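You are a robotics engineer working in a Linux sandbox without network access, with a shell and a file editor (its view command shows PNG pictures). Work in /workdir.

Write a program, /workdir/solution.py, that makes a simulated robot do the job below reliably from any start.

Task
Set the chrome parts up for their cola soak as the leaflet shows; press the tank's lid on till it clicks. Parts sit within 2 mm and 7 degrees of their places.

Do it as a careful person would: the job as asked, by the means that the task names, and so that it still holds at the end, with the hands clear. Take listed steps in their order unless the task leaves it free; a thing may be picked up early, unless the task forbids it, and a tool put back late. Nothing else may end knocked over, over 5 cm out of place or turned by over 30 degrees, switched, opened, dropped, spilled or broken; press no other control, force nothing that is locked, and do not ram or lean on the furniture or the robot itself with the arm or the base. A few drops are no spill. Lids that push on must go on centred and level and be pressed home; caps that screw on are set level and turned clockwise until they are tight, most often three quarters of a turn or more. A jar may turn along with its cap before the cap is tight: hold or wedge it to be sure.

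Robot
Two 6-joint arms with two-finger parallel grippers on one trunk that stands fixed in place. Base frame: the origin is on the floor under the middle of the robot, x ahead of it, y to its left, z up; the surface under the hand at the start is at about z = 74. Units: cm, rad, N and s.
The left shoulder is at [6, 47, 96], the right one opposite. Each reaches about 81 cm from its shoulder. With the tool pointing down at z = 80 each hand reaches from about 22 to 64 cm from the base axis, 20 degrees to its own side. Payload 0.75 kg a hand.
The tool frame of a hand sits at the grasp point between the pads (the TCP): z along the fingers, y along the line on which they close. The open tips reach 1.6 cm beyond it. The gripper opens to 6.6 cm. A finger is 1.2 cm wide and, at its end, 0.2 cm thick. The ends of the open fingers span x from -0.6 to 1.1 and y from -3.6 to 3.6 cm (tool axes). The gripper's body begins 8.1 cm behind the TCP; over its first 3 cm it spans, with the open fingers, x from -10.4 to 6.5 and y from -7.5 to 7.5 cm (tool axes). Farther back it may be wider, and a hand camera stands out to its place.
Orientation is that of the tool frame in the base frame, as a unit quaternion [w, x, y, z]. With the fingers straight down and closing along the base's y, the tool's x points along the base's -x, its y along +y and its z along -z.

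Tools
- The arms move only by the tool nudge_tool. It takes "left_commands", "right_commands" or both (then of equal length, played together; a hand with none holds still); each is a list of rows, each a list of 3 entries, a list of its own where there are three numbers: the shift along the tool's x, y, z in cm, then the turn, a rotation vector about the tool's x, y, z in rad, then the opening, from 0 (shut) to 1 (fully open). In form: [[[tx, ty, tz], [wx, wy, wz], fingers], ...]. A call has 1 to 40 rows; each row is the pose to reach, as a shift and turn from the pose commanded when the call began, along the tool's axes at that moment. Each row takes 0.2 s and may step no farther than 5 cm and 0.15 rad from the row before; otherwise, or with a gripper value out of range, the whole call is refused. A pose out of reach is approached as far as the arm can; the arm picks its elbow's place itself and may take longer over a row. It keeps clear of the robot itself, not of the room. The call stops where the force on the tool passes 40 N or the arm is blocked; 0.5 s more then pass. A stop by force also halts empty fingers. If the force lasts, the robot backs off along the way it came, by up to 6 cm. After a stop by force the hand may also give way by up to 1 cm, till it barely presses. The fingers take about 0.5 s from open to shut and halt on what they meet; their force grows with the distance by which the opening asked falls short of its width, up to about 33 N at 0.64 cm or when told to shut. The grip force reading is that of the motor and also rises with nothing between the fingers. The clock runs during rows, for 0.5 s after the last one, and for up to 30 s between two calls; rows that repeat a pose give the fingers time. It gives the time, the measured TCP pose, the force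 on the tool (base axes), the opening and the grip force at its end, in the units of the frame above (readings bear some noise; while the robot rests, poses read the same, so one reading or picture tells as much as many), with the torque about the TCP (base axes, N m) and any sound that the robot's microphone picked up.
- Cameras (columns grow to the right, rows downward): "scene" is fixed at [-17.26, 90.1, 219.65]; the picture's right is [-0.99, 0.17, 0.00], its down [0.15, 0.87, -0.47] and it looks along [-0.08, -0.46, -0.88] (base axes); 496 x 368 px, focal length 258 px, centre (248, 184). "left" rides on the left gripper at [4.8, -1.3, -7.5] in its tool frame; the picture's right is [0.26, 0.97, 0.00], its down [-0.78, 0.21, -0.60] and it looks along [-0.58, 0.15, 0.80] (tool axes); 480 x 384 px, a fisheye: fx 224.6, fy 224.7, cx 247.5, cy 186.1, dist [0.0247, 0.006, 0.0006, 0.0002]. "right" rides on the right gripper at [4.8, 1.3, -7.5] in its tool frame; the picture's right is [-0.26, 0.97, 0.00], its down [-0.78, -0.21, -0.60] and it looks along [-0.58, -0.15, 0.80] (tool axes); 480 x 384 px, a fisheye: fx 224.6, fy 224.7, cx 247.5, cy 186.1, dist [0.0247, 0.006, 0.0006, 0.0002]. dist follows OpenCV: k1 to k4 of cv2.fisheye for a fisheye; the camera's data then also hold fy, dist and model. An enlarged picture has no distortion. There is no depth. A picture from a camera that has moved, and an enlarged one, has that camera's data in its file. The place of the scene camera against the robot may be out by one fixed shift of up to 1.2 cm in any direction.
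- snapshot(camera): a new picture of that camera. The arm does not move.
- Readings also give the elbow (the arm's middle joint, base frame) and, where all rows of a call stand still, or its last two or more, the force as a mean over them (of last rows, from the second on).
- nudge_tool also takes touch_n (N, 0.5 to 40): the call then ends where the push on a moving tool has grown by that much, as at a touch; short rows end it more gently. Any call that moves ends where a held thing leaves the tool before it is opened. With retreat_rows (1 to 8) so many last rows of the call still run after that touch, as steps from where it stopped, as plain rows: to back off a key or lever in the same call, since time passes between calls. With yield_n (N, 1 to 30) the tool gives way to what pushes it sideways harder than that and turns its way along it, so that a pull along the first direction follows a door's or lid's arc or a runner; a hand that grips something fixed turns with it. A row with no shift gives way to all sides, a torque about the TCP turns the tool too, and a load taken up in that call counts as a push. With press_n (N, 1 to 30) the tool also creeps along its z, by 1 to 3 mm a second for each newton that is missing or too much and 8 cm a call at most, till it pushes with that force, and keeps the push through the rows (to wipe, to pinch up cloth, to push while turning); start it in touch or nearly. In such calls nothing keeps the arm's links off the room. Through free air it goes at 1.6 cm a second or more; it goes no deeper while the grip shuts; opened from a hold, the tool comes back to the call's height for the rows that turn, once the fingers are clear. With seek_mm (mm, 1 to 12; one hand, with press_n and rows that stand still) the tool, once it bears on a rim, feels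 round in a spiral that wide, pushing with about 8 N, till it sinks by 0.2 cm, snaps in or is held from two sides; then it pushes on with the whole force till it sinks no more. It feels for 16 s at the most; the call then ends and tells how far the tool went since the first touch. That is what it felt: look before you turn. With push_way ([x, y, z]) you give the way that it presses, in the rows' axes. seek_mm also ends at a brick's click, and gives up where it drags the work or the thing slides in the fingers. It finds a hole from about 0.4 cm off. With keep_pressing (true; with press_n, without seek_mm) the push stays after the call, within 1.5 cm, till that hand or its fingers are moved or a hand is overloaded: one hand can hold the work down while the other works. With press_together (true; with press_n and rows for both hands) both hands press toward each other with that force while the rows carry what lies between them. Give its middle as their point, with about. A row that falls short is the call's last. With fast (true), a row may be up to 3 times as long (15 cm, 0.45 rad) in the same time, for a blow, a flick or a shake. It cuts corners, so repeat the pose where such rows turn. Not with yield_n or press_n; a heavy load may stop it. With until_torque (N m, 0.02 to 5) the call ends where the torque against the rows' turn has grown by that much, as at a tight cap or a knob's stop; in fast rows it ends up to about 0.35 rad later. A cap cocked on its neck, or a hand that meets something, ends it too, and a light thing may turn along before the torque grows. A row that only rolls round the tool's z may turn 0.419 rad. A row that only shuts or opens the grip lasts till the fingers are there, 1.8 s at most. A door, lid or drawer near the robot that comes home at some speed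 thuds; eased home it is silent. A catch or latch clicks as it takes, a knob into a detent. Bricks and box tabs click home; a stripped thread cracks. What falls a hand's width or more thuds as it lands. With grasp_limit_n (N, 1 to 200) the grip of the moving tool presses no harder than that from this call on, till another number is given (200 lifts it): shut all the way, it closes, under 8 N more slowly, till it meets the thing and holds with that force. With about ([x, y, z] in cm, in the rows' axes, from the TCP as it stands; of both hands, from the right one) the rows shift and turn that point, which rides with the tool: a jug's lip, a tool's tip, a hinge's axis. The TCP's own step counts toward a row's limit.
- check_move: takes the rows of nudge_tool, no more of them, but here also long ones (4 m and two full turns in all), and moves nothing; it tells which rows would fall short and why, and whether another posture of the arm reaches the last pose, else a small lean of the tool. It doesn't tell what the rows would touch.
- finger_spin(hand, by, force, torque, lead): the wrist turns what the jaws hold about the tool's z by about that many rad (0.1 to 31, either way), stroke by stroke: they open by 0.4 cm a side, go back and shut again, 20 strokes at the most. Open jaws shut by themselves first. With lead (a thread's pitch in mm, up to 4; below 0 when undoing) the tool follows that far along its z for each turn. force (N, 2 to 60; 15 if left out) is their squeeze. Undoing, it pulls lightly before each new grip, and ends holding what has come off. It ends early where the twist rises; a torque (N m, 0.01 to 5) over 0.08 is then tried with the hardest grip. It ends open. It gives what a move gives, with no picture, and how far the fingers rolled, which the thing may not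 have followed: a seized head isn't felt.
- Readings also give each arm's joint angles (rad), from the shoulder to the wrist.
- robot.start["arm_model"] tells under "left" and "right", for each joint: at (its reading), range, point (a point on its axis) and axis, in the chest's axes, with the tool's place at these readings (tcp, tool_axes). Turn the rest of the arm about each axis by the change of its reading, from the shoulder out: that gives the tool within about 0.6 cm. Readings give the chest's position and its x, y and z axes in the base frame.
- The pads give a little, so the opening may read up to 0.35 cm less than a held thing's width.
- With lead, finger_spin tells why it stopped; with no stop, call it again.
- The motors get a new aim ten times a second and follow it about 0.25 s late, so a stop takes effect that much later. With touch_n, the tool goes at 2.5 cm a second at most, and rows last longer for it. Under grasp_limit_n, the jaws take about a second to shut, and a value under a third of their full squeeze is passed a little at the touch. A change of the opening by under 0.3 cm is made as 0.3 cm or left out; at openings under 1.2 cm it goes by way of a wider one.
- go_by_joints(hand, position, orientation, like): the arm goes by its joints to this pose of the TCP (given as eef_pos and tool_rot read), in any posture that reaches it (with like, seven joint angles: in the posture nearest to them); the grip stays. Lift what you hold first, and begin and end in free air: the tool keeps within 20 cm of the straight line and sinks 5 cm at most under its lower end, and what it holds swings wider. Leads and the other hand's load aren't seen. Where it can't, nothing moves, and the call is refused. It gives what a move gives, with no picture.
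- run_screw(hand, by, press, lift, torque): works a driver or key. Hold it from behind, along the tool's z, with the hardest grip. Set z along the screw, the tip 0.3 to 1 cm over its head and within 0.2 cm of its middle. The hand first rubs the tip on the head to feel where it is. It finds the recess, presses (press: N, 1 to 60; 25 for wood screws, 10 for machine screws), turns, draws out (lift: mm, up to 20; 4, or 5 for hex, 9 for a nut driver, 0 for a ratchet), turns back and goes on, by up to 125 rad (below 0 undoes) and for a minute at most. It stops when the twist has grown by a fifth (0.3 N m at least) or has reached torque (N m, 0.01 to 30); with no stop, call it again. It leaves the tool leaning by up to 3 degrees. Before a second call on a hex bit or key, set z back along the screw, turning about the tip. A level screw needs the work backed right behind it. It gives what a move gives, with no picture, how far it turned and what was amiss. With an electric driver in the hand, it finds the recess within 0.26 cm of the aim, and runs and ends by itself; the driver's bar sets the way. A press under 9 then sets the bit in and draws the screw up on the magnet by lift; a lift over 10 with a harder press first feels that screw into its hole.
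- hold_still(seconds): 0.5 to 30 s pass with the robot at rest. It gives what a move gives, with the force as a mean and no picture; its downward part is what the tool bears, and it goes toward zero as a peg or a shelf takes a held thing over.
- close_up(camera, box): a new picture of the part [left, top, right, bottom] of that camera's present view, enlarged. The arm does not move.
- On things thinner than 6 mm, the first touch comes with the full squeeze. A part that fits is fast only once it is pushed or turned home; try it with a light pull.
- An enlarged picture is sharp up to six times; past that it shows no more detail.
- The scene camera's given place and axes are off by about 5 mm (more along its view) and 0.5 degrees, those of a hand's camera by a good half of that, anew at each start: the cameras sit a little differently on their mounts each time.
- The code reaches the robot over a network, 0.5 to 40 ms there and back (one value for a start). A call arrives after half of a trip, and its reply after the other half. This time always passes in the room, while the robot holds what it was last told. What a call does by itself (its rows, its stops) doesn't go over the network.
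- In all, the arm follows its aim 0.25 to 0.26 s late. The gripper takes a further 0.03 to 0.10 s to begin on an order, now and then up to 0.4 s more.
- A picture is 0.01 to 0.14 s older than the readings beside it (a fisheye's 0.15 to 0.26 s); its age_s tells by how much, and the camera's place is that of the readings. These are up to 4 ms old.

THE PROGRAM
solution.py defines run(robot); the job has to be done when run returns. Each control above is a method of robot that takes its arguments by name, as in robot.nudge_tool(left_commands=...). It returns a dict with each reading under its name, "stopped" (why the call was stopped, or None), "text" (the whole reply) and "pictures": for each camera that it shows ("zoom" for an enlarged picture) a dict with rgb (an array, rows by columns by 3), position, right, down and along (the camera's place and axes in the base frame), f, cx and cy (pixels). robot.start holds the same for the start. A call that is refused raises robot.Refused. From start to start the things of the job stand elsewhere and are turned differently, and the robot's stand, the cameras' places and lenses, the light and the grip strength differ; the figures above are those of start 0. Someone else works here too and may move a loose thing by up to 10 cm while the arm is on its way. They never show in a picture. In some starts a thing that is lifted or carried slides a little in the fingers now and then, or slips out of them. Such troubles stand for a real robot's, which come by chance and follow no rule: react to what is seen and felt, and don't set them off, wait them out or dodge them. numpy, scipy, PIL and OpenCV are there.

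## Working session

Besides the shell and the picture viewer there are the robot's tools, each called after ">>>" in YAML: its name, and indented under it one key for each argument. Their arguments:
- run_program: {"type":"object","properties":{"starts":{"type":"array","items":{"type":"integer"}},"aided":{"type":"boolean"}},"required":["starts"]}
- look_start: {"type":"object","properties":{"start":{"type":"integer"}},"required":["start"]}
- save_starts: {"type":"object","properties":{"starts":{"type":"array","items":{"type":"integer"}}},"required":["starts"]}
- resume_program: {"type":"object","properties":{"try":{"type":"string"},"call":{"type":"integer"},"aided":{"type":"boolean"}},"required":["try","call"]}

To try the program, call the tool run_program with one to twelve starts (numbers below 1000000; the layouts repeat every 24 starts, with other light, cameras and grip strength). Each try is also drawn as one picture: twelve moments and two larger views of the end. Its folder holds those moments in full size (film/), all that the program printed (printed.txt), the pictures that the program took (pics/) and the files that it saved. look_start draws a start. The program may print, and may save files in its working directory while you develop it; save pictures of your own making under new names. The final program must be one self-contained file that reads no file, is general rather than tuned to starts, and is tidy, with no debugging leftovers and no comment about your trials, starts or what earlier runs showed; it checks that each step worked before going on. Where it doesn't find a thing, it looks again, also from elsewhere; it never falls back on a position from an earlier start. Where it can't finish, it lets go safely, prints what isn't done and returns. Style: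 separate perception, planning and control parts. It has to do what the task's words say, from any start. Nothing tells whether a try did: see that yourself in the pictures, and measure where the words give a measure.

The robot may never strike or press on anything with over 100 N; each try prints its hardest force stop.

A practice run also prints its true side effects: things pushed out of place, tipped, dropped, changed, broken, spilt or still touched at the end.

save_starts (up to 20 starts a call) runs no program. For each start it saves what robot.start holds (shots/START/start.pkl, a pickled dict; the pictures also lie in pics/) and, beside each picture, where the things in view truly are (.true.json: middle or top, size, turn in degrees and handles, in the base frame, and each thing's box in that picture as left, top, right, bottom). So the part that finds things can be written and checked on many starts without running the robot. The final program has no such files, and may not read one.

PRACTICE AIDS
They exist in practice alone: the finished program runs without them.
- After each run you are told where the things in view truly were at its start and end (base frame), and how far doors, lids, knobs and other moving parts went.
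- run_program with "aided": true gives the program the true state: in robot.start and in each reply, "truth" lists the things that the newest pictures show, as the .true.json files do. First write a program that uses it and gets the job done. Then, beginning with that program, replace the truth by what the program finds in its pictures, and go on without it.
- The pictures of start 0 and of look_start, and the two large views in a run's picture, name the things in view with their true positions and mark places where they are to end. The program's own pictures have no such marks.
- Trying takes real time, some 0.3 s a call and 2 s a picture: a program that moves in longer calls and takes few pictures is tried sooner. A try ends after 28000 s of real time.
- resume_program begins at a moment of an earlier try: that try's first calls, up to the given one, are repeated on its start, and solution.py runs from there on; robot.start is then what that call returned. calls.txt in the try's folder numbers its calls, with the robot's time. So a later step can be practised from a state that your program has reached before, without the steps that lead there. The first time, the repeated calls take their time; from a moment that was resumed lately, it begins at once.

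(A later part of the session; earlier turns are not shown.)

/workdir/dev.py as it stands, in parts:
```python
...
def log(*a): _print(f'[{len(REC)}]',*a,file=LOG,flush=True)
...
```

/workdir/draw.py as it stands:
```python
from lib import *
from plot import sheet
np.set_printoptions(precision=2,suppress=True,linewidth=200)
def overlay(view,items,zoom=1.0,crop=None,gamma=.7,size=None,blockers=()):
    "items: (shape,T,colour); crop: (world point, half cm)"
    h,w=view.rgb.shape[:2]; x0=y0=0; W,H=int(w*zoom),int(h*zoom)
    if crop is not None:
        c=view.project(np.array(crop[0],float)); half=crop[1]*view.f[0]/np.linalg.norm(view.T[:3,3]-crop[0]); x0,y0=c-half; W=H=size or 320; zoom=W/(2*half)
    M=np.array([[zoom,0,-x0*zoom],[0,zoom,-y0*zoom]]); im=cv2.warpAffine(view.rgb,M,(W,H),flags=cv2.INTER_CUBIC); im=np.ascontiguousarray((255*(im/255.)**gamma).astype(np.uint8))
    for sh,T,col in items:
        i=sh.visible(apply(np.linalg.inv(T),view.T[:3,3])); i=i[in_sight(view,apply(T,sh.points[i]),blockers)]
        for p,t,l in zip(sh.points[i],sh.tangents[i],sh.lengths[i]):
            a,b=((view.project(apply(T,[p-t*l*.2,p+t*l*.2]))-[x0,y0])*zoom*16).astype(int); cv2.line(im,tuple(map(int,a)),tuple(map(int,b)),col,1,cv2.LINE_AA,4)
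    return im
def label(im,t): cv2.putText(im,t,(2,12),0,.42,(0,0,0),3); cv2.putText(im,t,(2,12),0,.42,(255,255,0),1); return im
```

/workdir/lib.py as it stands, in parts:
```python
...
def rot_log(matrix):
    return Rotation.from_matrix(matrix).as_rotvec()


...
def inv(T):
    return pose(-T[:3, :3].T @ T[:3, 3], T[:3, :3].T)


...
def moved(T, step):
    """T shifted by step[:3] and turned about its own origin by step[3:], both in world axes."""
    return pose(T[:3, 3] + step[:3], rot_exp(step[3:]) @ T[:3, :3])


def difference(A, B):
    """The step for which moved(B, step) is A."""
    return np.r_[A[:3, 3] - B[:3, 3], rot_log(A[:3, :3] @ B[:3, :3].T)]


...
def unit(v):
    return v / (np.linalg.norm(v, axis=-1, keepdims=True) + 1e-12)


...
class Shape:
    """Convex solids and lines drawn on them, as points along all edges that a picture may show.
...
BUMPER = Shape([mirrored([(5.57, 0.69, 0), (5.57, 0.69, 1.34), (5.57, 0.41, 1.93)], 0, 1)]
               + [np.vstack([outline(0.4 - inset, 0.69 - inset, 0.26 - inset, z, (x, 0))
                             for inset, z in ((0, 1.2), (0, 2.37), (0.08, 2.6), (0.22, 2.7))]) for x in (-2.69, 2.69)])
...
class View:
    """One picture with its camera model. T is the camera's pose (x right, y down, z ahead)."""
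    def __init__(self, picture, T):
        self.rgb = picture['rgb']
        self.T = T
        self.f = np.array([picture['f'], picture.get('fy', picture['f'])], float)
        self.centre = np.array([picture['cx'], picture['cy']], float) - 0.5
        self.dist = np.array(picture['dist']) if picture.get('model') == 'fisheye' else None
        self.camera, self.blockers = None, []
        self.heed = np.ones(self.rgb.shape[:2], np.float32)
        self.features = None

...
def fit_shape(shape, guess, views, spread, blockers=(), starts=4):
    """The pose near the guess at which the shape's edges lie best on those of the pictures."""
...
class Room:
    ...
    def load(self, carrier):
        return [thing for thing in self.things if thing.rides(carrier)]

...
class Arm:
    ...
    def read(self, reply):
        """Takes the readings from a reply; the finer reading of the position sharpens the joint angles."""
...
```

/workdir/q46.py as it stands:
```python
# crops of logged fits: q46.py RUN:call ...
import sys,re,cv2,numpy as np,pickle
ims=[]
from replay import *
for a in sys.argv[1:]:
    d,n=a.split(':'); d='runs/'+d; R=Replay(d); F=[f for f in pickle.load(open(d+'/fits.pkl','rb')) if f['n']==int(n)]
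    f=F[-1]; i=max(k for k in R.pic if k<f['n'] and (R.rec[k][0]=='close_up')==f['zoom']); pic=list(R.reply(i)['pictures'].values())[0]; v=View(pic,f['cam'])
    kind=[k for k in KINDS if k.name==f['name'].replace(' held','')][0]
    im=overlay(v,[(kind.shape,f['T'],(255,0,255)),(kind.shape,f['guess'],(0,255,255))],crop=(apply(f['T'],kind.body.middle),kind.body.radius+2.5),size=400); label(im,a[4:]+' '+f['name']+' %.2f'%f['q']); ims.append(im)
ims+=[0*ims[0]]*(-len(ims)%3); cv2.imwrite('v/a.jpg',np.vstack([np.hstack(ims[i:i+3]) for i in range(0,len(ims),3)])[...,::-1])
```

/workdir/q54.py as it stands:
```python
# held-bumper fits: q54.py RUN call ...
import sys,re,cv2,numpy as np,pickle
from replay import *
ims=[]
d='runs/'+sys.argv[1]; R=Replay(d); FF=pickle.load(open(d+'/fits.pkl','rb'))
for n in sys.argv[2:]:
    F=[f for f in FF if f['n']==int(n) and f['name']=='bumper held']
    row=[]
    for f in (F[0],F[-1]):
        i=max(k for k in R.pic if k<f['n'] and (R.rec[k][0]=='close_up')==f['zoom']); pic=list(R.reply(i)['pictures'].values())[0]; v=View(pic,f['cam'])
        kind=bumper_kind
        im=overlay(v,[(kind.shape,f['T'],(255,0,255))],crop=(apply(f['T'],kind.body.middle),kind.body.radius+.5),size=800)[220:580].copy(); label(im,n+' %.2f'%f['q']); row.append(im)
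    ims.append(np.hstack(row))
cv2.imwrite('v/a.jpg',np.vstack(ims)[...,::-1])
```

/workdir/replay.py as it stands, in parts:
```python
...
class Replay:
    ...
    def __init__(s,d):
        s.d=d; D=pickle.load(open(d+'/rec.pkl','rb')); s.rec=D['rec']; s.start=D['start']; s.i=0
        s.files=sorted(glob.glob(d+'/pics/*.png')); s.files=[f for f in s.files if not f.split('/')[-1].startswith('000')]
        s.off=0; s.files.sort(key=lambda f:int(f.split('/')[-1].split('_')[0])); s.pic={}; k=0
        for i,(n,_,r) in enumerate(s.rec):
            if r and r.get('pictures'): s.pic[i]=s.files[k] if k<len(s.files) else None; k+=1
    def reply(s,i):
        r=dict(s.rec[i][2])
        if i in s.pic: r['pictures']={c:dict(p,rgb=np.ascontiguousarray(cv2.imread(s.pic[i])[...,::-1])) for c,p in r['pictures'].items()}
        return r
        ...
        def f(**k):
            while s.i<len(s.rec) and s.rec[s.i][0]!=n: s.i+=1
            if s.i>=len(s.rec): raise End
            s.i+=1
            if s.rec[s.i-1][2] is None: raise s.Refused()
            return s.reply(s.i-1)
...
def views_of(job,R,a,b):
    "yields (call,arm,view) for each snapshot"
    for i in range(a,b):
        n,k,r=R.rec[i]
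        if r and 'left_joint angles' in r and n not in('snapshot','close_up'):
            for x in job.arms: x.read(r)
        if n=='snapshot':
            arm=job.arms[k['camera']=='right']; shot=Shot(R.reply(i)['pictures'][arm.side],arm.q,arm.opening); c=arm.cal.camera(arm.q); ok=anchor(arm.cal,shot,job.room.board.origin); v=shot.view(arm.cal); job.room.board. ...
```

```bash
cd /workdir; d=runs/043_start139; n=$(grep -n "insert left bumper" $d/log.txt | head -1 | cut -d: -f1); sed -n "$((n-8)),$((n+50))p" $d/log.txt | cut -c1-200; grep "bumper held" $d/log.txt | cut -d' ' -f1 | uniq | head -5 | tr -d '[]' | xargs python3 q54.py 043_start139
```

```text
[345] anchor True (-0.3 0.1 -0.4 mm; -0.2 0.1 -0.1 deg)
[346] fit bumper q0.47 seen 48 (-0.3 0.4 -0.7 mm; 1.3 -0.2 0.0 deg)
[346] fit bumper q0.47 seen 48 (-0.2 0.4 -0.6 mm; 1.3 -0.2 0.0 deg)
[348] settle 0 0.09 (-0.6 0.5 0.6 mm; 0.1 0.2 0.2 deg)
[350] settle 2 0.05 (0.5 -0.2 -0.1 mm; 0.2 -0.1 -0.1 deg)
[352] settle 2 0.08 (0.2 -0.6 -0.2 mm; -0.7 0.3 -0.0 deg)
[355] sunk 0.00 0.1 0.0 0.1 | 0.3 -0.1 0.1 | 0.3 -0.1 0.0 p2.6 F7
[357] CHECKPOINT
[357] insert left bumper bumper 
[363] anchor True (-0.1 0.2 0.9 mm; -0.0 -0.1 0.2 deg)
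[363] fit bumper held q0.39 seen 31 (-1.2 -0.0 0.1 mm; -0.0 0.3 0.1 deg)
[363] fit bumper held q0.38 seen 31 (-1.2 -0.0 -0.0 mm; -0.0 0.1 0.1 deg)
[363] fit bumper held q0.45 seen 30 (1.6 0.1 -0.0 mm; 0.5 -8.2 0.2 deg)
[364] fit rack q0.62 seen 148 (0.0 -0.1 0.6 mm; -0.1 -0.3 0.0 deg)
[366] settle 2 0.06 (-0.5 0.1 0.2 mm; -0.0 0.1 -0.2 deg)
[371] settle 2 0.08 (0.1 -0.7 0.4 mm; 0.0 0.5 0.1 deg)
[373] anchor True (-0.5 -0.3 -0.2 mm; -0.1 -0.0 -0.0 deg)
[373] fit bumper held q0.38 seen 28 (-1.9 -0.1 1.3 mm; -0.2 1.1 0.3 deg)
[373] fit bumper held q0.38 seen 28 (-1.6 -0.1 1.8 mm; -0.0 0.3 0.3 deg)
[373] fit bumper held q0.51 seen 34 (2.1 0.1 -3.2 mm; 0.0 2.7 0.1 deg)
[373] fit rack q0.54 seen 66 (-0.4 0.1 -0.0 mm; -0.2 -0.3 -0.1 deg)
[377] settle 4 0.11 (0.8 0.1 1.5 mm; 0.4 -0.4 0.2 deg)
[382] sunk 0.30 -0.5 0.7 7.6 | -0.6 0.9 4.6 | -0.4 0.7 3.7 | 0.1 0.1 3.6 | 0.4 0.1 3.0 p2.6 F6
[384] anchor True (-0.2 0.0 0.2 mm; -0.1 -0.1 0.1 deg)
[384] fit bumper held q0.39 seen 22 (0.1 0.0 0.1 mm; 0.0 0.2 0.2 deg)
[384] fit bumper held q0.44 seen 19 (-3.7 -0.1 2.9 mm; 0.1 0.4 0.4 deg)
[384] fit bumper held q0.54 seen 28 (9.8 0.4 -3.9 mm; 0.6 -15.3 0.0 deg)
[384] fit rack q0.38 seen 60 (0.2 -0.2 0.2 mm; 0.0 -0.3 0.1 deg)
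[384] height bumper 0.11 (9.8 0.6 -0.9 mm; 0.6 -15.4 -0.2 deg)
[384] release left bumper rack
[389] STATE ack(0.13 -0.09 0.52 1/0) rim(4.71 0.01 0.40 15/0) rim(-4.69 -0.00 0.41 -15/0) lle(-0.00 3.66 0.47 -180/1) per(0.00 -3.60 0.40 0/0)
[389] CHECKPOINT
[389] check_load
[393] anchor True (1.0 -0.6 0.6 mm; -0.1 0.1 0.1 deg)
[399] anchor True (-0.3 0.5 0.3 mm; 0.1 -0.2 0.0 deg)
[400] fit tank q0.67 seen 192 (0.2 0.0 -0.1 mm; 0.1 -0.1 -0.0 deg)
[400] fit rack q0.54 seen 314 (0.0 -0.0 0.9 mm; -0.4 0.2 0.1 deg)
[400] fit rim q0.57 seen 48 (0.1 -0.2 -0.0 mm; 0.2 -0.1 -0.0 deg)
[400] fit rim q0.57 seen 48 (0.3 -0.1 -0.0 mm; 0.7 -0.7 -0.0 deg)
[400] fit rim q0.62 seen 47 (0.0 -0.3 0.4 mm; 0.7 -0.3 -0.0 deg)
[400] fit rim q0.63 seen 47 (0.1 -0.2 0.5 mm; 1.0 -0.6 -0.0 deg)
[400] fit grille q0.37 seen 69 (0.5 -0.3 0.3 mm; 0.4 -0.4 -0.5 deg)
[400] fit grille q0.40 seen 71 (-0.7 0.1 3.7 mm; 0.4 -0.7 0.1 deg)
[400] fit bumper q0.24 seen 72 (-1.8 -0.1 -0.1 mm; -0.1 -0.6 0.1 deg)
[400] fit bumper q0.30 seen 72 (-2.8 -1.9 8.1 mm; 0.1 -0.3 -0.0 deg)
[400] height rim 0.01 (0.1 -0.2 -0.0 mm; 0.2 -0.1 -0.0 deg)
[400] height rim 0.06 (0.0 -0.3 0.4 mm; 0.7 -0.3 -0.0 deg)
[400] height grille 0.40 (-0.7 0.1 3.7 mm; 0.4 -0.7 0.1 deg)
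[400] height bumper 0.82 (-2.8 -1.9 8.1 mm; 0.1 -0.3 -0.0 deg)
[405] anchor True (0.4 0.1 0.1 mm; 0.1 0.0 0.1 deg)
[410] anchor True (0.3 -0.6 1.7 mm; -0.1 0.0 0.2 deg)
[411] fit tank q0.60 seen 371 (-0.1 -0.1 0.1 mm; -0.1 0.2 0.0 deg)
[411] fit rack q0.52 seen 523 (0.2 0.1 -0.2 mm; 0.2 -0.0 0.1 deg)
[411] fit rim q0.56 seen 92 (0.2 -0.2 -0.1 mm; -0.1 -0.6 -0.0 deg)
[411] fit rim q0.56 seen 92 (0.3 -0.2 -0.1 mm; -0.1 -1.0 -0.0 deg)
[411] fit rim q0.60 seen 94 (0.1 -0.1 0.2 mm; 0.7 -0.5 -0.0 deg)
[411] fit rim q0.60 seen 94 (0.2 -0.0 0.2 mm; 1.0 -0.9 -0.0 deg)
[411] fit grille q0.44 seen 123 (0.6 -0.2 0.4 mm; 0.3 0.5 0.1 deg)
[411] fit grille q0.44 seen 123 (0.6 -0.2 0.5 mm; 0.2 0.5 0.0 deg)
```

View /workdir/v/a.jpg

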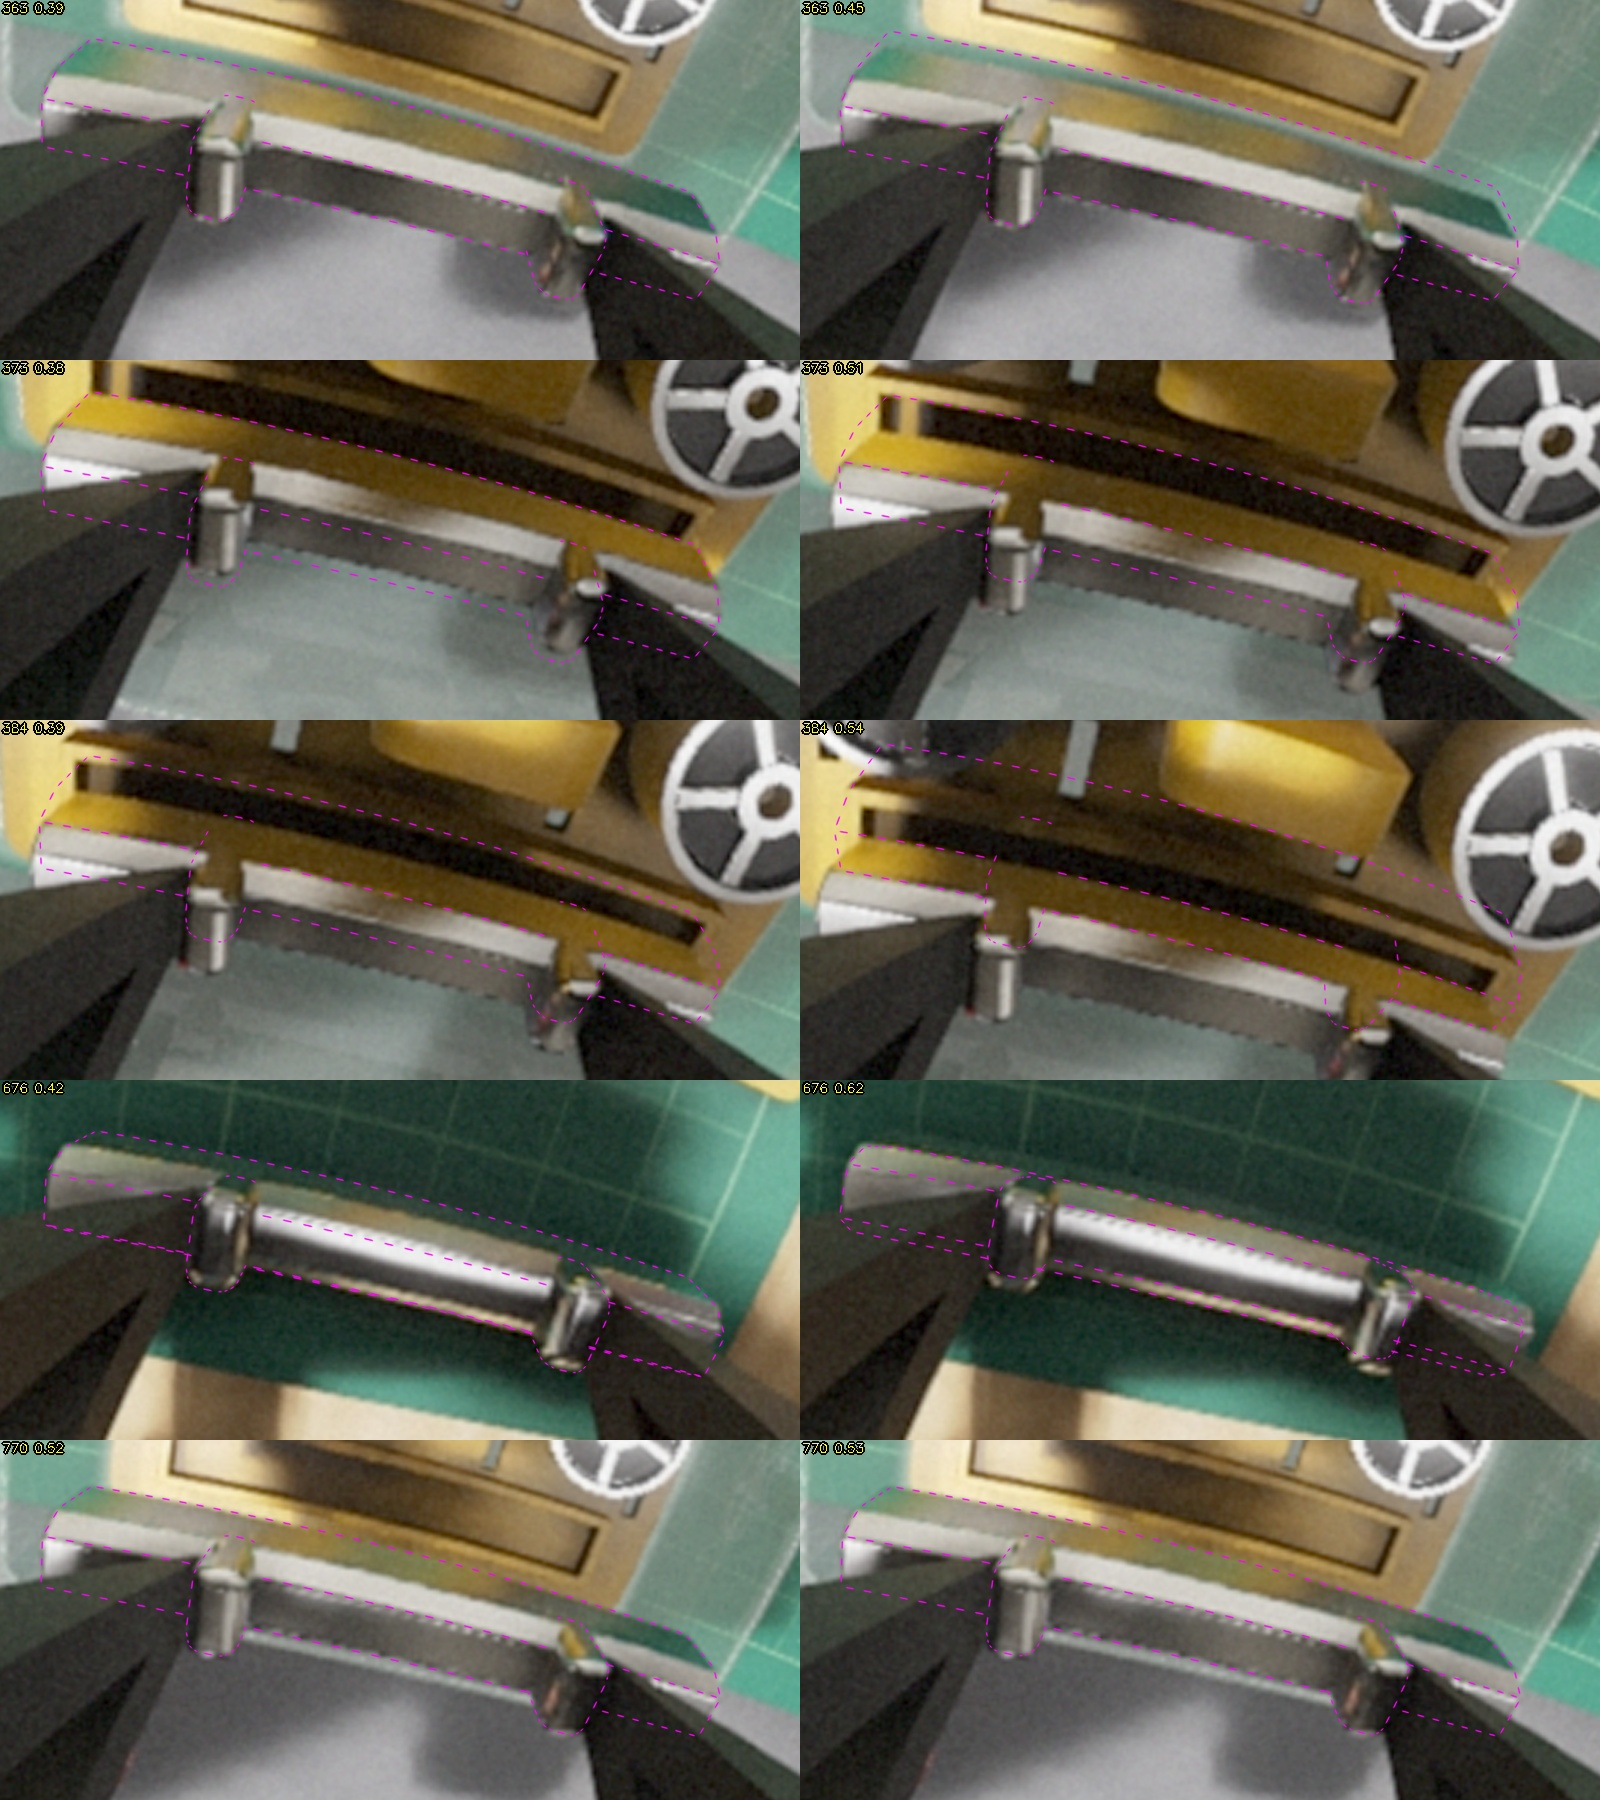

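```bash
cd /workdir; cat > q55.py <<'E'
# held bumper: shape variants, offline
import sys,re,cv2,numpy as np,pickle,glob,copy
from replay import *
sol=BUMPER.solids
def crease(z,y): return [(np.array([(-5.57,s*y,z),(5.57,s*y,z)]),unit(np.array([0,s,.2]))) for s in(1,-1)]
def wt(sh,long,cross=1):
    sh=copy.copy(sh); al=(abs(sh.tangents[:,0])>.99)&(sh.points[:,2]<2.0); over=(abs(abs(sh.points[:,0])-2.69)<.45)&~al
    sh.lengths=sh.lengths*np.where(al,long,np.where(over,cross,1)); return sh
B=Shape(sol,crease(1.34,.69))
V={'A':BUMPER,'B':B,'A3':wt(BUMPER,1,3),'B3':wt(B,1,3),'B5':wt(B,.7,4)}
out=[]; rng=np.random.default_rng(0)
for d in sorted(glob.glob('runs/04[0123]*'))[int(sys.argv[1])::2]:
    R=Replay(d); FF=[f for f in pickle.load(open(d+'/fits.pkl','rb')) if f['name']=='bumper held']
    L=open(d+'/log.txt').read().split('\n'); picks=[int(l[1:l.index(']')]) for l in L if '] pick' in l]
    ns=sorted({f['n'] for f in FF}); seqs={}
    for n in ns: seqs.setdefault(max(p for p in picks if p<=n),[]).append(n)
    for seq,ns in seqs.items():
        if len(ns)<3: continue
        items=[]; g0=None
        for n in ns:
            F=[f for f in FF if f['n']==n]; f=F[0]
            i=max(k for k in R.pic if k<n and (R.rec[k][0]=='close_up')==f['zoom']); pic=list(R.reply(i)['pictures'].values())[0]; v=View(pic,f['cam'])
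            if g0 is None: g0=inv(f['cam'])@f['guess']
            bl=[(getattr(lib,s),T,m) for s,T,m in f['blockers']]
            try: x=fit_shape(V['B3'],f['cam']@g0,[v],F[0]['spread'],bl)
            except Trouble: continue
            items.append((n,F,v,bl,difference(inv(f['cam'])@x.T,g0)))
        ref=moved(g0,np.median([it[4] for it in items],0))
        for n,F,v,bl,_ in items[:5]:
            g=F[0]['cam']@ref
            for t in range(3):
                z=rng.normal(size=6)*[1,0,1,0,1,0]*(t>0)*.7; gg=moved(g,F[-1]['spread']@z)
                row=dict(d=d[5:],n=n,seq=seq,t=t)
                for k,sh in V.items():
                    try: fits=[fit_shape(sh,gg,[v],x['spread'],bl) for x in F]
                    except Trouble: continue
                    row[k]=[(x.quality,np.r_[(inv(g)@x.T)[:3,3],rot_log((inv(g)@x.T)[:3,:3])]) for x in fits]
                out.append(row)
pickle.dump(out,open(f'v/q55_{sys.argv[1]}.pkl','wb'))
E
time (python3 q55.py 0 & python3 q55.py 1; wait)
cat > q56.py <<'E'
import pickle,numpy as np,itertools
O=sum([pickle.load(open(f'v/q55_{k}.pkl','rb')) for k in(0,1)],[])
keys=[k for k in O[0] if k not in('d','n','seq','t')]
print(len(O))
for k in keys:
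  for pen in(.93,.88,.8):
    s=f'{k} {pen}'
    for slip in(0,1):
        e=np.array([max(enumerate(r[k]),key=lambda e:e[1][0]*pen**e[0])[1][1] for r in O if k in r and (r['t']>0)==slip])
        s+='  | y>.1 %.3f y>.2 %.3f z>.2 %.3f roll>5 %.3f med y %.3f'%((abs(e[:,1])>.1).mean(),(abs(e[:,1])>.2).mean(),(abs(e[:,2])>.2).mean(),(abs(e[:,3])>.087).mean(),np.median(abs(e[:,1])))
    print(s)
E
python3 q56.py
```

```text
531
A 0.93  | y>.1 0.062 y>.2 0.023 z>.2 0.006 roll>5 0.011 med y 0.018  | y>.1 0.308 y>.2 0.164 z>.2 0.090 roll>5 0.150 med y 0.044
A 0.88  | y>.1 0.028 y>.2 0.006 z>.2 0.006 roll>5 0.000 med y 0.017  | y>.1 0.364 y>.2 0.203 z>.2 0.141 roll>5 0.181 med y 0.054
A 0.8  | y>.1 0.017 y>.2 0.006 z>.2 0.006 roll>5 0.000 med y 0.017  | y>.1 0.415 y>.2 0.271 z>.2 0.223 roll>5 0.229 med y 0.066
B 0.93  | y>.1 0.040 y>.2 0.023 z>.2 0.017 roll>5 0.017 med y 0.016  | y>.1 0.249 y>.2 0.093 z>.2 0.121 roll>5 0.085 med y 0.041
B 0.88  | y>.1 0.011 y>.2 0.000 z>.2 0.006 roll>5 0.000 med y 0.015  | y>.1 0.297 y>.2 0.116 z>.2 0.164 roll>5 0.116 med y 0.045
B 0.8  | y>.1 0.006 y>.2 0.000 z>.2 0.006 roll>5 0.000 med y 0.015  | y>.1 0.362 y>.2 0.153 z>.2 0.226 roll>5 0.158 med y 0.059
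A3 0.93  | y>.1 0.085 y>.2 0.017 z>.2 0.006 roll>5 0.006 med y 0.021  | y>.1 0.331 y>.2 0.161 z>.2 0.059 roll>5 0.153 med y 0.045
A3 0.88  | y>.1 0.040 y>.2 0.006 z>.2 0.006 roll>5 0.000 med y 0.019  | y>.1 0.370 y>.2 0.209 z>.2 0.079 roll>5 0.195 med y 0.051
A3 0.8  | y>.1 0.034 y>.2 0.006 z>.2 0.006 roll>5 0.000 med y 0.019  | y>.1 0.432 y>.2 0.263 z>.2 0.127 roll>5 0.226 med y 0.070
B3 0.93  | y>.1 0.051 y>.2 0.023 z>.2 0.011 roll>5 0.017 med y 0.021  | y>.1 0.232 y>.2 0.071 z>.2 0.073 roll>5 0.079 med y 0.036
B3 0.88  | y>.1 0.028 y>.2 0.000 z>.2 0.006 roll>5 0.000 med y 0.020  | y>.1 0.260 y>.2 0.090 z>.2 0.105 roll>5 0.110 med y 0.043
B3 0.8  | y>.1 0.023 y>.2 0.000 z>.2 0.006 roll>5 0.000 med y 0.020  | y>.1 0.328 y>.2 0.136 z>.2 0.150 roll>5 0.155 med y 0.051
B5 0.93  | y>.1 0.051 y>.2 0.017 z>.2 0.006 roll>5 0.017 med y 0.020  | y>.1 0.215 y>.2 0.062 z>.2 0.054 roll>5 0.076 med y 0.037
B5 0.88  | y>.1 0.034 y>.2 0.000 z>.2 0.006 roll>5 0.000 med y 0.020  | y>.1 0.268 y>.2 0.073 z>.2 0.082 roll>5 0.116 med y 0.042
B5 0.8  | y>.1 0.034 y>.2 0.000 z>.2 0.006 roll>5 0.000 med y 0.020  | y>.1 0.319 y>.2 0.110 z>.2 0.105 roll>5 0.164 med y 0.050
real	2m10.844s
user	4m15.834s
sys	0m0.427s
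```

```bash
cd /workdir; cat > q57.py <<'E'
# held things: penalty for wide fits, offline
import sys,re,cv2,numpy as np,pickle,glob,copy
from replay import *
out=[]; rng=np.random.default_rng(0)
for d in sorted(glob.glob('runs/04[23]*'))[int(sys.argv[1])::2]:
  R=Replay(d); AF=pickle.load(open(d+'/fits.pkl','rb'))
  L=open(d+'/log.txt').read().split('\n'); picks=[int(l[1:l.index(']')]) for l in L if '] pick' in l]
  for kind in (grille_kind,rim_kind,funnel_kind,rack_kind,lid_kind):
    FF=[f for f in AF if f['name']==kind.name+' held']
    ns=sorted({f['n'] for f in FF}); seqs={}
    for n in ns: seqs.setdefault(max(p for p in picks if p<=n),[]).append(n)
    for seq,ns in list(seqs.items())[-1:]:
        if len(ns)<2: continue
        items=[]; g0=None
        for n in ns[:3]:
            F=[f for f in FF if f['n']==n]; f=F[0]
            if len(F)!=3: continue
            i=max(k for k in R.pic if k<n and (R.rec[k][0]=='close_up')==f['zoom']); pic=list(R.reply(i)['pictures'].values())[0]; v=View(pic,f['cam'])
            if g0 is None: g0=inv(f['cam'])@f['T']
            bl=[(getattr(lib,s),T,m) for s,T,m in f['blockers']]
            items.append((n,F,v,bl,difference(inv(f['cam'])@f['T'],g0)))
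        if not items: continue
        ref=moved(g0,np.median([it[4] for it in items],0))
        for n,F,v,bl,_ in items:
            g=F[0]['cam']@ref
            for t in range(2):
                z=rng.normal(size=6)*[1,0,1,0,1,0]*(t>0)*.7; gg=moved(g,F[-1]['spread']@z)
                row=dict(d=d[5:],n=n,seq=seq,t=t)
                try: fits=[fit_shape(kind.shape,gg,[v],x['spread'],bl) for x in F]
                except Trouble: continue
                row[kind.name]=[(x.quality,np.r_[(inv(g)@x.T)[:3,3],rot_log((inv(g)@x.T)[:3,:3])]) for x in fits]
                out.append(row)
pickle.dump(out,open(f'v/q57_{sys.argv[1]}.pkl','wb'))
E
time (python3 q57.py 0 & python3 q57.py 1; wait)
cat > q56.py <<'E'
import pickle,numpy as np,itertools
O=sum([pickle.load(open(f'v/q5{j}_{k}.pkl','rb')) for k in(0,1) for j in (5,7)],[])
for k in 'B','grille','rim','funnel','rack','lid':
  for pen in(.93,.9,.88):
    s=f'{k} {pen}'
    for slip in(0,1):
        e=np.array([max(enumerate(r[k]),key=lambda e:e[1][0]*pen**e[0])[1][1] for r in O if k in r and (r['t']>0)==slip]); y=np.hypot(e[:,0],e[:,1])
        s+='  | %d y>.1 %.3f y>.2 %.3f z>.2 %.3f roll>5 %.3f'%(len(e),(y>.1).mean(),(y>.2).mean(),(abs(e[:,2])>.2).mean(),(np.hypot(e[:,3],e[:,4])>.087).mean())
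    print(s)
E
python3 q56.py
```

```text
B 0.93  | 177 y>.1 0.056 y>.2 0.023 z>.2 0.017 roll>5 0.017  | 354 y>.1 0.263 y>.2 0.102 z>.2 0.121 roll>5 0.085
B 0.9  | 177 y>.1 0.040 y>.2 0.006 z>.2 0.006 roll>5 0.006  | 354 y>.1 0.291 y>.2 0.107 z>.2 0.144 roll>5 0.107
B 0.88  | 177 y>.1 0.034 y>.2 0.000 z>.2 0.006 roll>5 0.000  | 354 y>.1 0.311 y>.2 0.124 z>.2 0.164 roll>5 0.116
grille 0.93  | 72 y>.1 0.000 y>.2 0.000 z>.2 0.000 roll>5 0.000  | 72 y>.1 0.361 y>.2 0.153 z>.2 0.097 roll>5 0.181
grille 0.9  | 72 y>.1 0.000 y>.2 0.000 z>.2 0.000 roll>5 0.000  | 72 y>.1 0.417 y>.2 0.181 z>.2 0.125 roll>5 0.236
grille 0.88  | 72 y>.1 0.000 y>.2 0.000 z>.2 0.000 roll>5 0.000  | 72 y>.1 0.486 y>.2 0.222 z>.2 0.153 roll>5 0.292
rim 0.93  | 72 y>.1 0.000 y>.2 0.000 z>.2 0.000 roll>5 0.000  | 72 y>.1 0.181 y>.2 0.014 z>.2 0.000 roll>5 0.056
rim 0.9  | 72 y>.1 0.000 y>.2 0.000 z>.2 0.000 roll>5 0.000  | 72 y>.1 0.222 y>.2 0.014 z>.2 0.000 roll>5 0.083
rim 0.88  | 72 y>.1 0.000 y>.2 0.000 z>.2 0.000 roll>5 0.000  | 72 y>.1 0.278 y>.2 0.028 z>.2 0.000 roll>5 0.125
funnel 0.93  | 66 y>.1 0.000 y>.2 0.000 z>.2 0.000 roll>5 0.000  | 66 y>.1 0.530 y>.2 0.288 z>.2 0.000 roll>5 0.106
funnel 0.9  | 66 y>.1 0.000 y>.2 0.000 z>.2 0.000 roll>5 0.000  | 66 y>.1 0.576 y>.2 0.333 z>.2 0.000 roll>5 0.106
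funnel 0.88  | 66 y>.1 0.000 y>.2 0.000 z>.2 0.000 roll>5 0.000  | 66 y>.1 0.576 y>.2 0.333 z>.2 0.000 roll>5 0.106
rack 0.93  | 56 y>.1 0.000 y>.2 0.000 z>.2 0.018 roll>5 0.000  | 56 y>.1 0.000 y>.2 0.000 z>.2 0.018 roll>5 0.000
rack 0.9  | 56 y>.1 0.000 y>.2 0.000 z>.2 0.018 roll>5 0.000  | 56 y>.1 0.000 y>.2 0.000 z>.2 0.018 roll>5 0.000
rack 0.88  | 56 y>.1 0.000 y>.2 0.000 z>.2 0.018 roll>5 0.000  | 56 y>.1 0.000 y>.2 0.000 z>.2 0.018 roll>5 0.000
lid 0.93  | 69 y>.1 0.000 y>.2 0.000 z>.2 0.014 roll>5 0.000  | 69 y>.1 0.000 y>.2 0.000 z>.2 0.014 roll>5 0.000
lid 0.9  | 69 y>.1 0.000 y>.2 0.000 z>.2 0.014 roll>5 0.000  | 69 y>.1 0.000 y>.2 0.000 z>.2 0.014 roll>5 0.000
lid 0.88  | 69 y>.1 0.000 y>.2 0.000 z>.2 0.014 roll>5 0.000  | 69 y>.1 0.000 y>.2 0.000 z>.2 0.014 roll>5 0.000
real	0m48.543s
user	1m34.308s
sys	0m0.889s
```

```bash
cd /workdir; sed -i 's/for pen in(.93,.9,.88)/for pen in(.98,.96,.945)/' q56.py; python3 q56.py | grep -v "^B\|^rack\|^lid"; d=runs/043_start139; n=$(grep -n "^\[411\] fit grille" $d/log.txt | head -1 | cut -d: -f1); sed -n "$((n)),$((n+28))p" $d/log.txt | cut -c1-200; echo;  d=runs/043_start145; n=$(grep -n "pick .* bumper" $d/log.txt | head -1 | cut -d: -f1); sed -n "$((n)),$((n+20))p" $d/log.txt | cut -c1-200; grep -n "STOCK" $d/log.txt | cut -c1-400
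```

```text
grille 0.98  | 72 y>.1 0.000 y>.2 0.000 z>.2 0.014 roll>5 0.000  | 72 y>.1 0.097 y>.2 0.042 z>.2 0.042 roll>5 0.042
grille 0.96  | 72 y>.1 0.000 y>.2 0.000 z>.2 0.000 roll>5 0.000  | 72 y>.1 0.194 y>.2 0.083 z>.2 0.056 roll>5 0.069
grille 0.945  | 72 y>.1 0.000 y>.2 0.000 z>.2 0.000 roll>5 0.000  | 72 y>.1 0.278 y>.2 0.111 z>.2 0.069 roll>5 0.111
rim 0.98  | 72 y>.1 0.000 y>.2 0.000 z>.2 0.000 roll>5 0.000  | 72 y>.1 0.014 y>.2 0.000 z>.2 0.000 roll>5 0.014
rim 0.96  | 72 y>.1 0.000 y>.2 0.000 z>.2 0.000 roll>5 0.000  | 72 y>.1 0.069 y>.2 0.000 z>.2 0.000 roll>5 0.028
rim 0.945  | 72 y>.1 0.000 y>.2 0.000 z>.2 0.000 roll>5 0.000  | 72 y>.1 0.139 y>.2 0.000 z>.2 0.000 roll>5 0.042
funnel 0.98  | 66 y>.1 0.000 y>.2 0.000 z>.2 0.000 roll>5 0.000  | 66 y>.1 0.348 y>.2 0.152 z>.2 0.000 roll>5 0.015
funnel 0.96  | 66 y>.1 0.000 y>.2 0.000 z>.2 0.000 roll>5 0.000  | 66 y>.1 0.439 y>.2 0.212 z>.2 0.000 roll>5 0.061
funnel 0.945  | 66 y>.1 0.000 y>.2 0.000 z>.2 0.000 roll>5 0.000  | 66 y>.1 0.500 y>.2 0.258 z>.2 0.000 roll>5 0.076
[411] fit grille q0.44 seen 123 (0.6 -0.2 0.4 mm; 0.3 0.5 0.1 deg)
[411] fit grille q0.44 seen 123 (0.6 -0.2 0.5 mm; 0.2 0.5 0.0 deg)
[411] fit bumper q0.18 seen 152 (1.5 -0.0 0.3 mm; 0.2 0.5 0.4 deg)
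[411] fit bumper q0.28 seen 186 (-1.4 -0.6 8.9 mm; 0.2 1.5 -0.1 deg)
[411] height rim 0.01 (0.2 -0.2 -0.1 mm; -0.1 -0.6 -0.0 deg)
[411] height rim 0.04 (0.1 -0.1 0.2 mm; 0.7 -0.5 -0.0 deg)
[411] height grille 0.06 (0.6 -0.2 0.4 mm; 0.3 0.5 0.1 deg)
[411] height bumper 0.93 (-1.4 -0.6 8.9 mm; 0.2 1.5 -0.1 deg)
[411] STATE ack(0.12 -0.07 0.59 1/0) rim(4.72 0.02 0.39 15/1) rim(-4.69 0.01 0.42 -15/1) lle(0.02 3.66 0.44 -180/1)
[411] CHECKPOINT
[411] pick left bumper 0.3 tilt 3
[415] anchor False (0.0 0.0 0.0 mm; 0.0 0.0 0.0 deg)
[416] fit bumper q0.40 seen 49 (-0.1 -0.3 -0.0 mm; -0.0 0.0 0.0 deg)
[416] fit bumper q0.40 seen 49 (-0.1 -0.4 -0.0 mm; -0.0 0.0 0.0 deg)
[418] settle 0 0.08 (-0.3 0.6 -1.0 mm; 0.4 0.2 0.1 deg)
[419] settle 1 0.05 (0.2 -0.0 1.2 mm; 0.4 0.3 0.1 deg)
[420] settle 1 0.10 (-0.4 0.5 -0.8 mm; 0.8 0.6 0.1 deg)
[422] sunk -0.52 -0.9 0.9 -2.2 | -1.4 1.3 -5.2
[424] TROUBLE Trouble('the fingers stand at 0.0 cm and do not hold the bumper')
[429] CHECKPOINT
[429] take_stock
[433] anchor True (-0.5 0.2 -2.0 mm; 0.3 -0.0 0.0 deg)
[436] anchor True (-0.6 -0.2 -0.3 mm; 0.2 0.1 0.0 deg)
[439] anchor True (0.0 0.1 0.6 mm; -0.1 -0.0 -0.0 deg)
[442] anchor True (-0.1 0.2 0.8 mm; -0.1 -0.0 0.2 deg)
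[445] anchor True (-0.1 -0.4 0.0 mm; 0.0 0.1 -0.2 deg)
[448] anchor True (0.5 0.1 1.4 mm; -0.3 0.1 -0.0 deg)
[451] anchor True (-0.1 0.3 0.4 mm; 0.0 0.1 -0.1 deg)
[455] anchor True (-0.9 -1.1 0.5 mm; 0.2 0.2 0.1 deg)

[331] pick right bumper 1.1 tilt 8
[335] anchor True (-0.3 -0.3 -0.3 mm; 0.1 -0.2 -0.0 deg)
[336] fit bumper q0.46 seen 47 (-0.3 0.6 -0.7 mm; 2.5 0.3 0.3 deg)
[336] fit bumper q0.46 seen 47 (-0.3 0.6 -0.7 mm; 2.5 0.3 0.3 deg)
[338] settle 0 0.10 (0.2 1.0 0.1 mm; -0.1 0.1 -0.3 deg)
[339] settle 1 0.09 (0.1 0.8 0.7 mm; -0.3 0.4 0.1 deg)
[340] settle 1 0.09 (-0.0 0.4 1.0 mm; -0.6 0.5 0.2 deg)
[347] anchor True (0.5 -0.0 0.6 mm; -0.0 0.1 -0.0 deg)
[348] fit bumper held q0.45 seen 38 (0.1 0.3 0.7 mm; 0.3 0.8 -0.5 deg)
[348] fit bumper held q0.45 seen 38 (0.1 0.1 1.3 mm; -0.5 0.8 -0.6 deg)
[348] fit bumper held q0.46 seen 38 (0.1 0.1 1.3 mm; -0.6 0.8 -0.6 deg)
[351] settle 3 0.11 (0.9 0.7 2.4 mm; 0.2 -0.1 -0.2 deg)
[355] sunk -0.03 0.4 0.4 4.8 | 0.0 -1.5 0.5 | 0.5 -1.0 0.2 | 0.7 -0.6 -0.3 p2.6 F5
[355] release right bumper
[362] anchor True (0.1 0.4 -0.1 mm; -0.0 0.0 -0.1 deg)
[363] fit bumper q0.48 seen 48 (-0.3 0.2 0.0 mm; -0.0 0.5 -0.0 deg)
[363] STATE ack(0.03 -0.16 0.59 -0/0) nel(0.00 0.00 0.20 0/0) rim(4.65 0.01 0.41 15/0) rim(-4.72 0.02 0.39 0/1) lle(0.02 3.66 0.44 0/0)
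[363] CHECKPOINT
[363] pick left bumper 0.9 tilt 1
[369] anchor True (1.2 0.1 1.4 mm; -0.3 0.3 0.0 deg)
[370] fit bumper q0.30 seen 48 (1.0 -0.1 -0.1 mm; 0.0 -0.0 -0.5 deg)
11:[70] STOCK ack(59.2 18.6 77.0 -90/0) lid(61.3 -26.4 76.0 74/0) nel(45.3 -25.6 77.3 -0/0) ank(57.8 -3.9 77.6 -90/0) rim(49.2 28.0 75.5 1/0) rim(38.6 18.5 75.6 0/3) lle(35.3 -6.1 75.8 167/5) per(39.2 -13.9 75.9 154/2) and(45.3 -25.6 75.6 -0/0)
282:[480] STOCK ack(45.1 3.3 77.5 -105/0) lid(61.3 -26.4 76.0 74/0) nel(45.3 -25.6 77.3 -0/0) ank(45.3 3.3 77.7 -105/0) rim(43.9 -1.2 76.5 -90/0) rim(46.4 7.8 76.5 -105/1) lle(48.7 2.3 77.1 -105/0) and(45.3 -25.6 75.6 -0/0) per(30.9 -2.1 75.3 90/0)
```

```bash
cd /workdir; d=runs/043_start145; n=$(grep -n "^\[370\] fit" $d/log.txt | head -1 | cut -d: -f1); sed -n "$((n)),$((n+14))p" $d/log.txt | cut -c1-200; python3 q46.py 043_start145:363 043_start145:370 043_start139:416 043_start139:411 ; python3 - <<'E'
import pickle,numpy as np
F=pickle.load(open('runs/043_start145/fits.pkl','rb'))
for f in F:
    if f['name']=='bumper' and 360<f['n']<500: print(f['n'],f['T'][:3,3].round(2),round(f['q'],2))
E
```

```text
[370] fit bumper q0.30 seen 48 (1.0 -0.1 -0.1 mm; 0.0 -0.0 -0.5 deg)
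[370] fit bumper q0.29 seen 48 (0.2 -0.1 -0.0 mm; 0.0 0.1 0.4 deg)
[372] settle 0 0.22 (-0.9 1.6 -2.9 mm; 0.4 0.1 0.1 deg)
[374] settle 2 0.05 (0.2 -0.5 0.1 mm; 0.3 0.0 0.1 deg)
[375] settle 1 0.56 (1.6 -2.4 5.9 mm; -0.3 -0.4 0.1 deg)
[377] settle 2 0.08 (-0.4 0.5 -0.9 mm; 0.1 -0.1 0.0 deg)
[378] settle 1 0.53 (1.1 -1.8 6.0 mm; -0.5 -0.5 0.1 deg)
[382] settle 4 0.04 (0.2 -0.3 -0.3 mm; -0.2 -0.4 -0.1 deg)
[383] settle 1 0.44 (0.1 0.2 5.4 mm; 0.1 -0.4 -0.2 deg)
[384] settle 1 0.09 (-0.7 0.4 -1.0 mm; 0.1 -0.2 -0.2 deg)
[385] settle 1 0.49 (0.8 -0.7 6.0 mm; -0.2 -0.5 -0.1 deg)
[385] TROUBLE Trouble('the fingers did not get round the bumper')
[385] CHECKPOINT
[385] take_stock
[390] anchor True (-0.4 1.2 -2.2 mm; 0.1 -0.1 0.0 deg)
363 [31.04 -2.52 74.  ] 0.48
370 [31.13 -2.54 73.99] 0.3
370 [31.06 -2.53 74.  ] 0.29
436 [30.92 -2.05 74.  ] 0.23
496 [30.88 -2.14 74.  ] 0.29
496 [30.89 -2.14 73.99] 0.29
```

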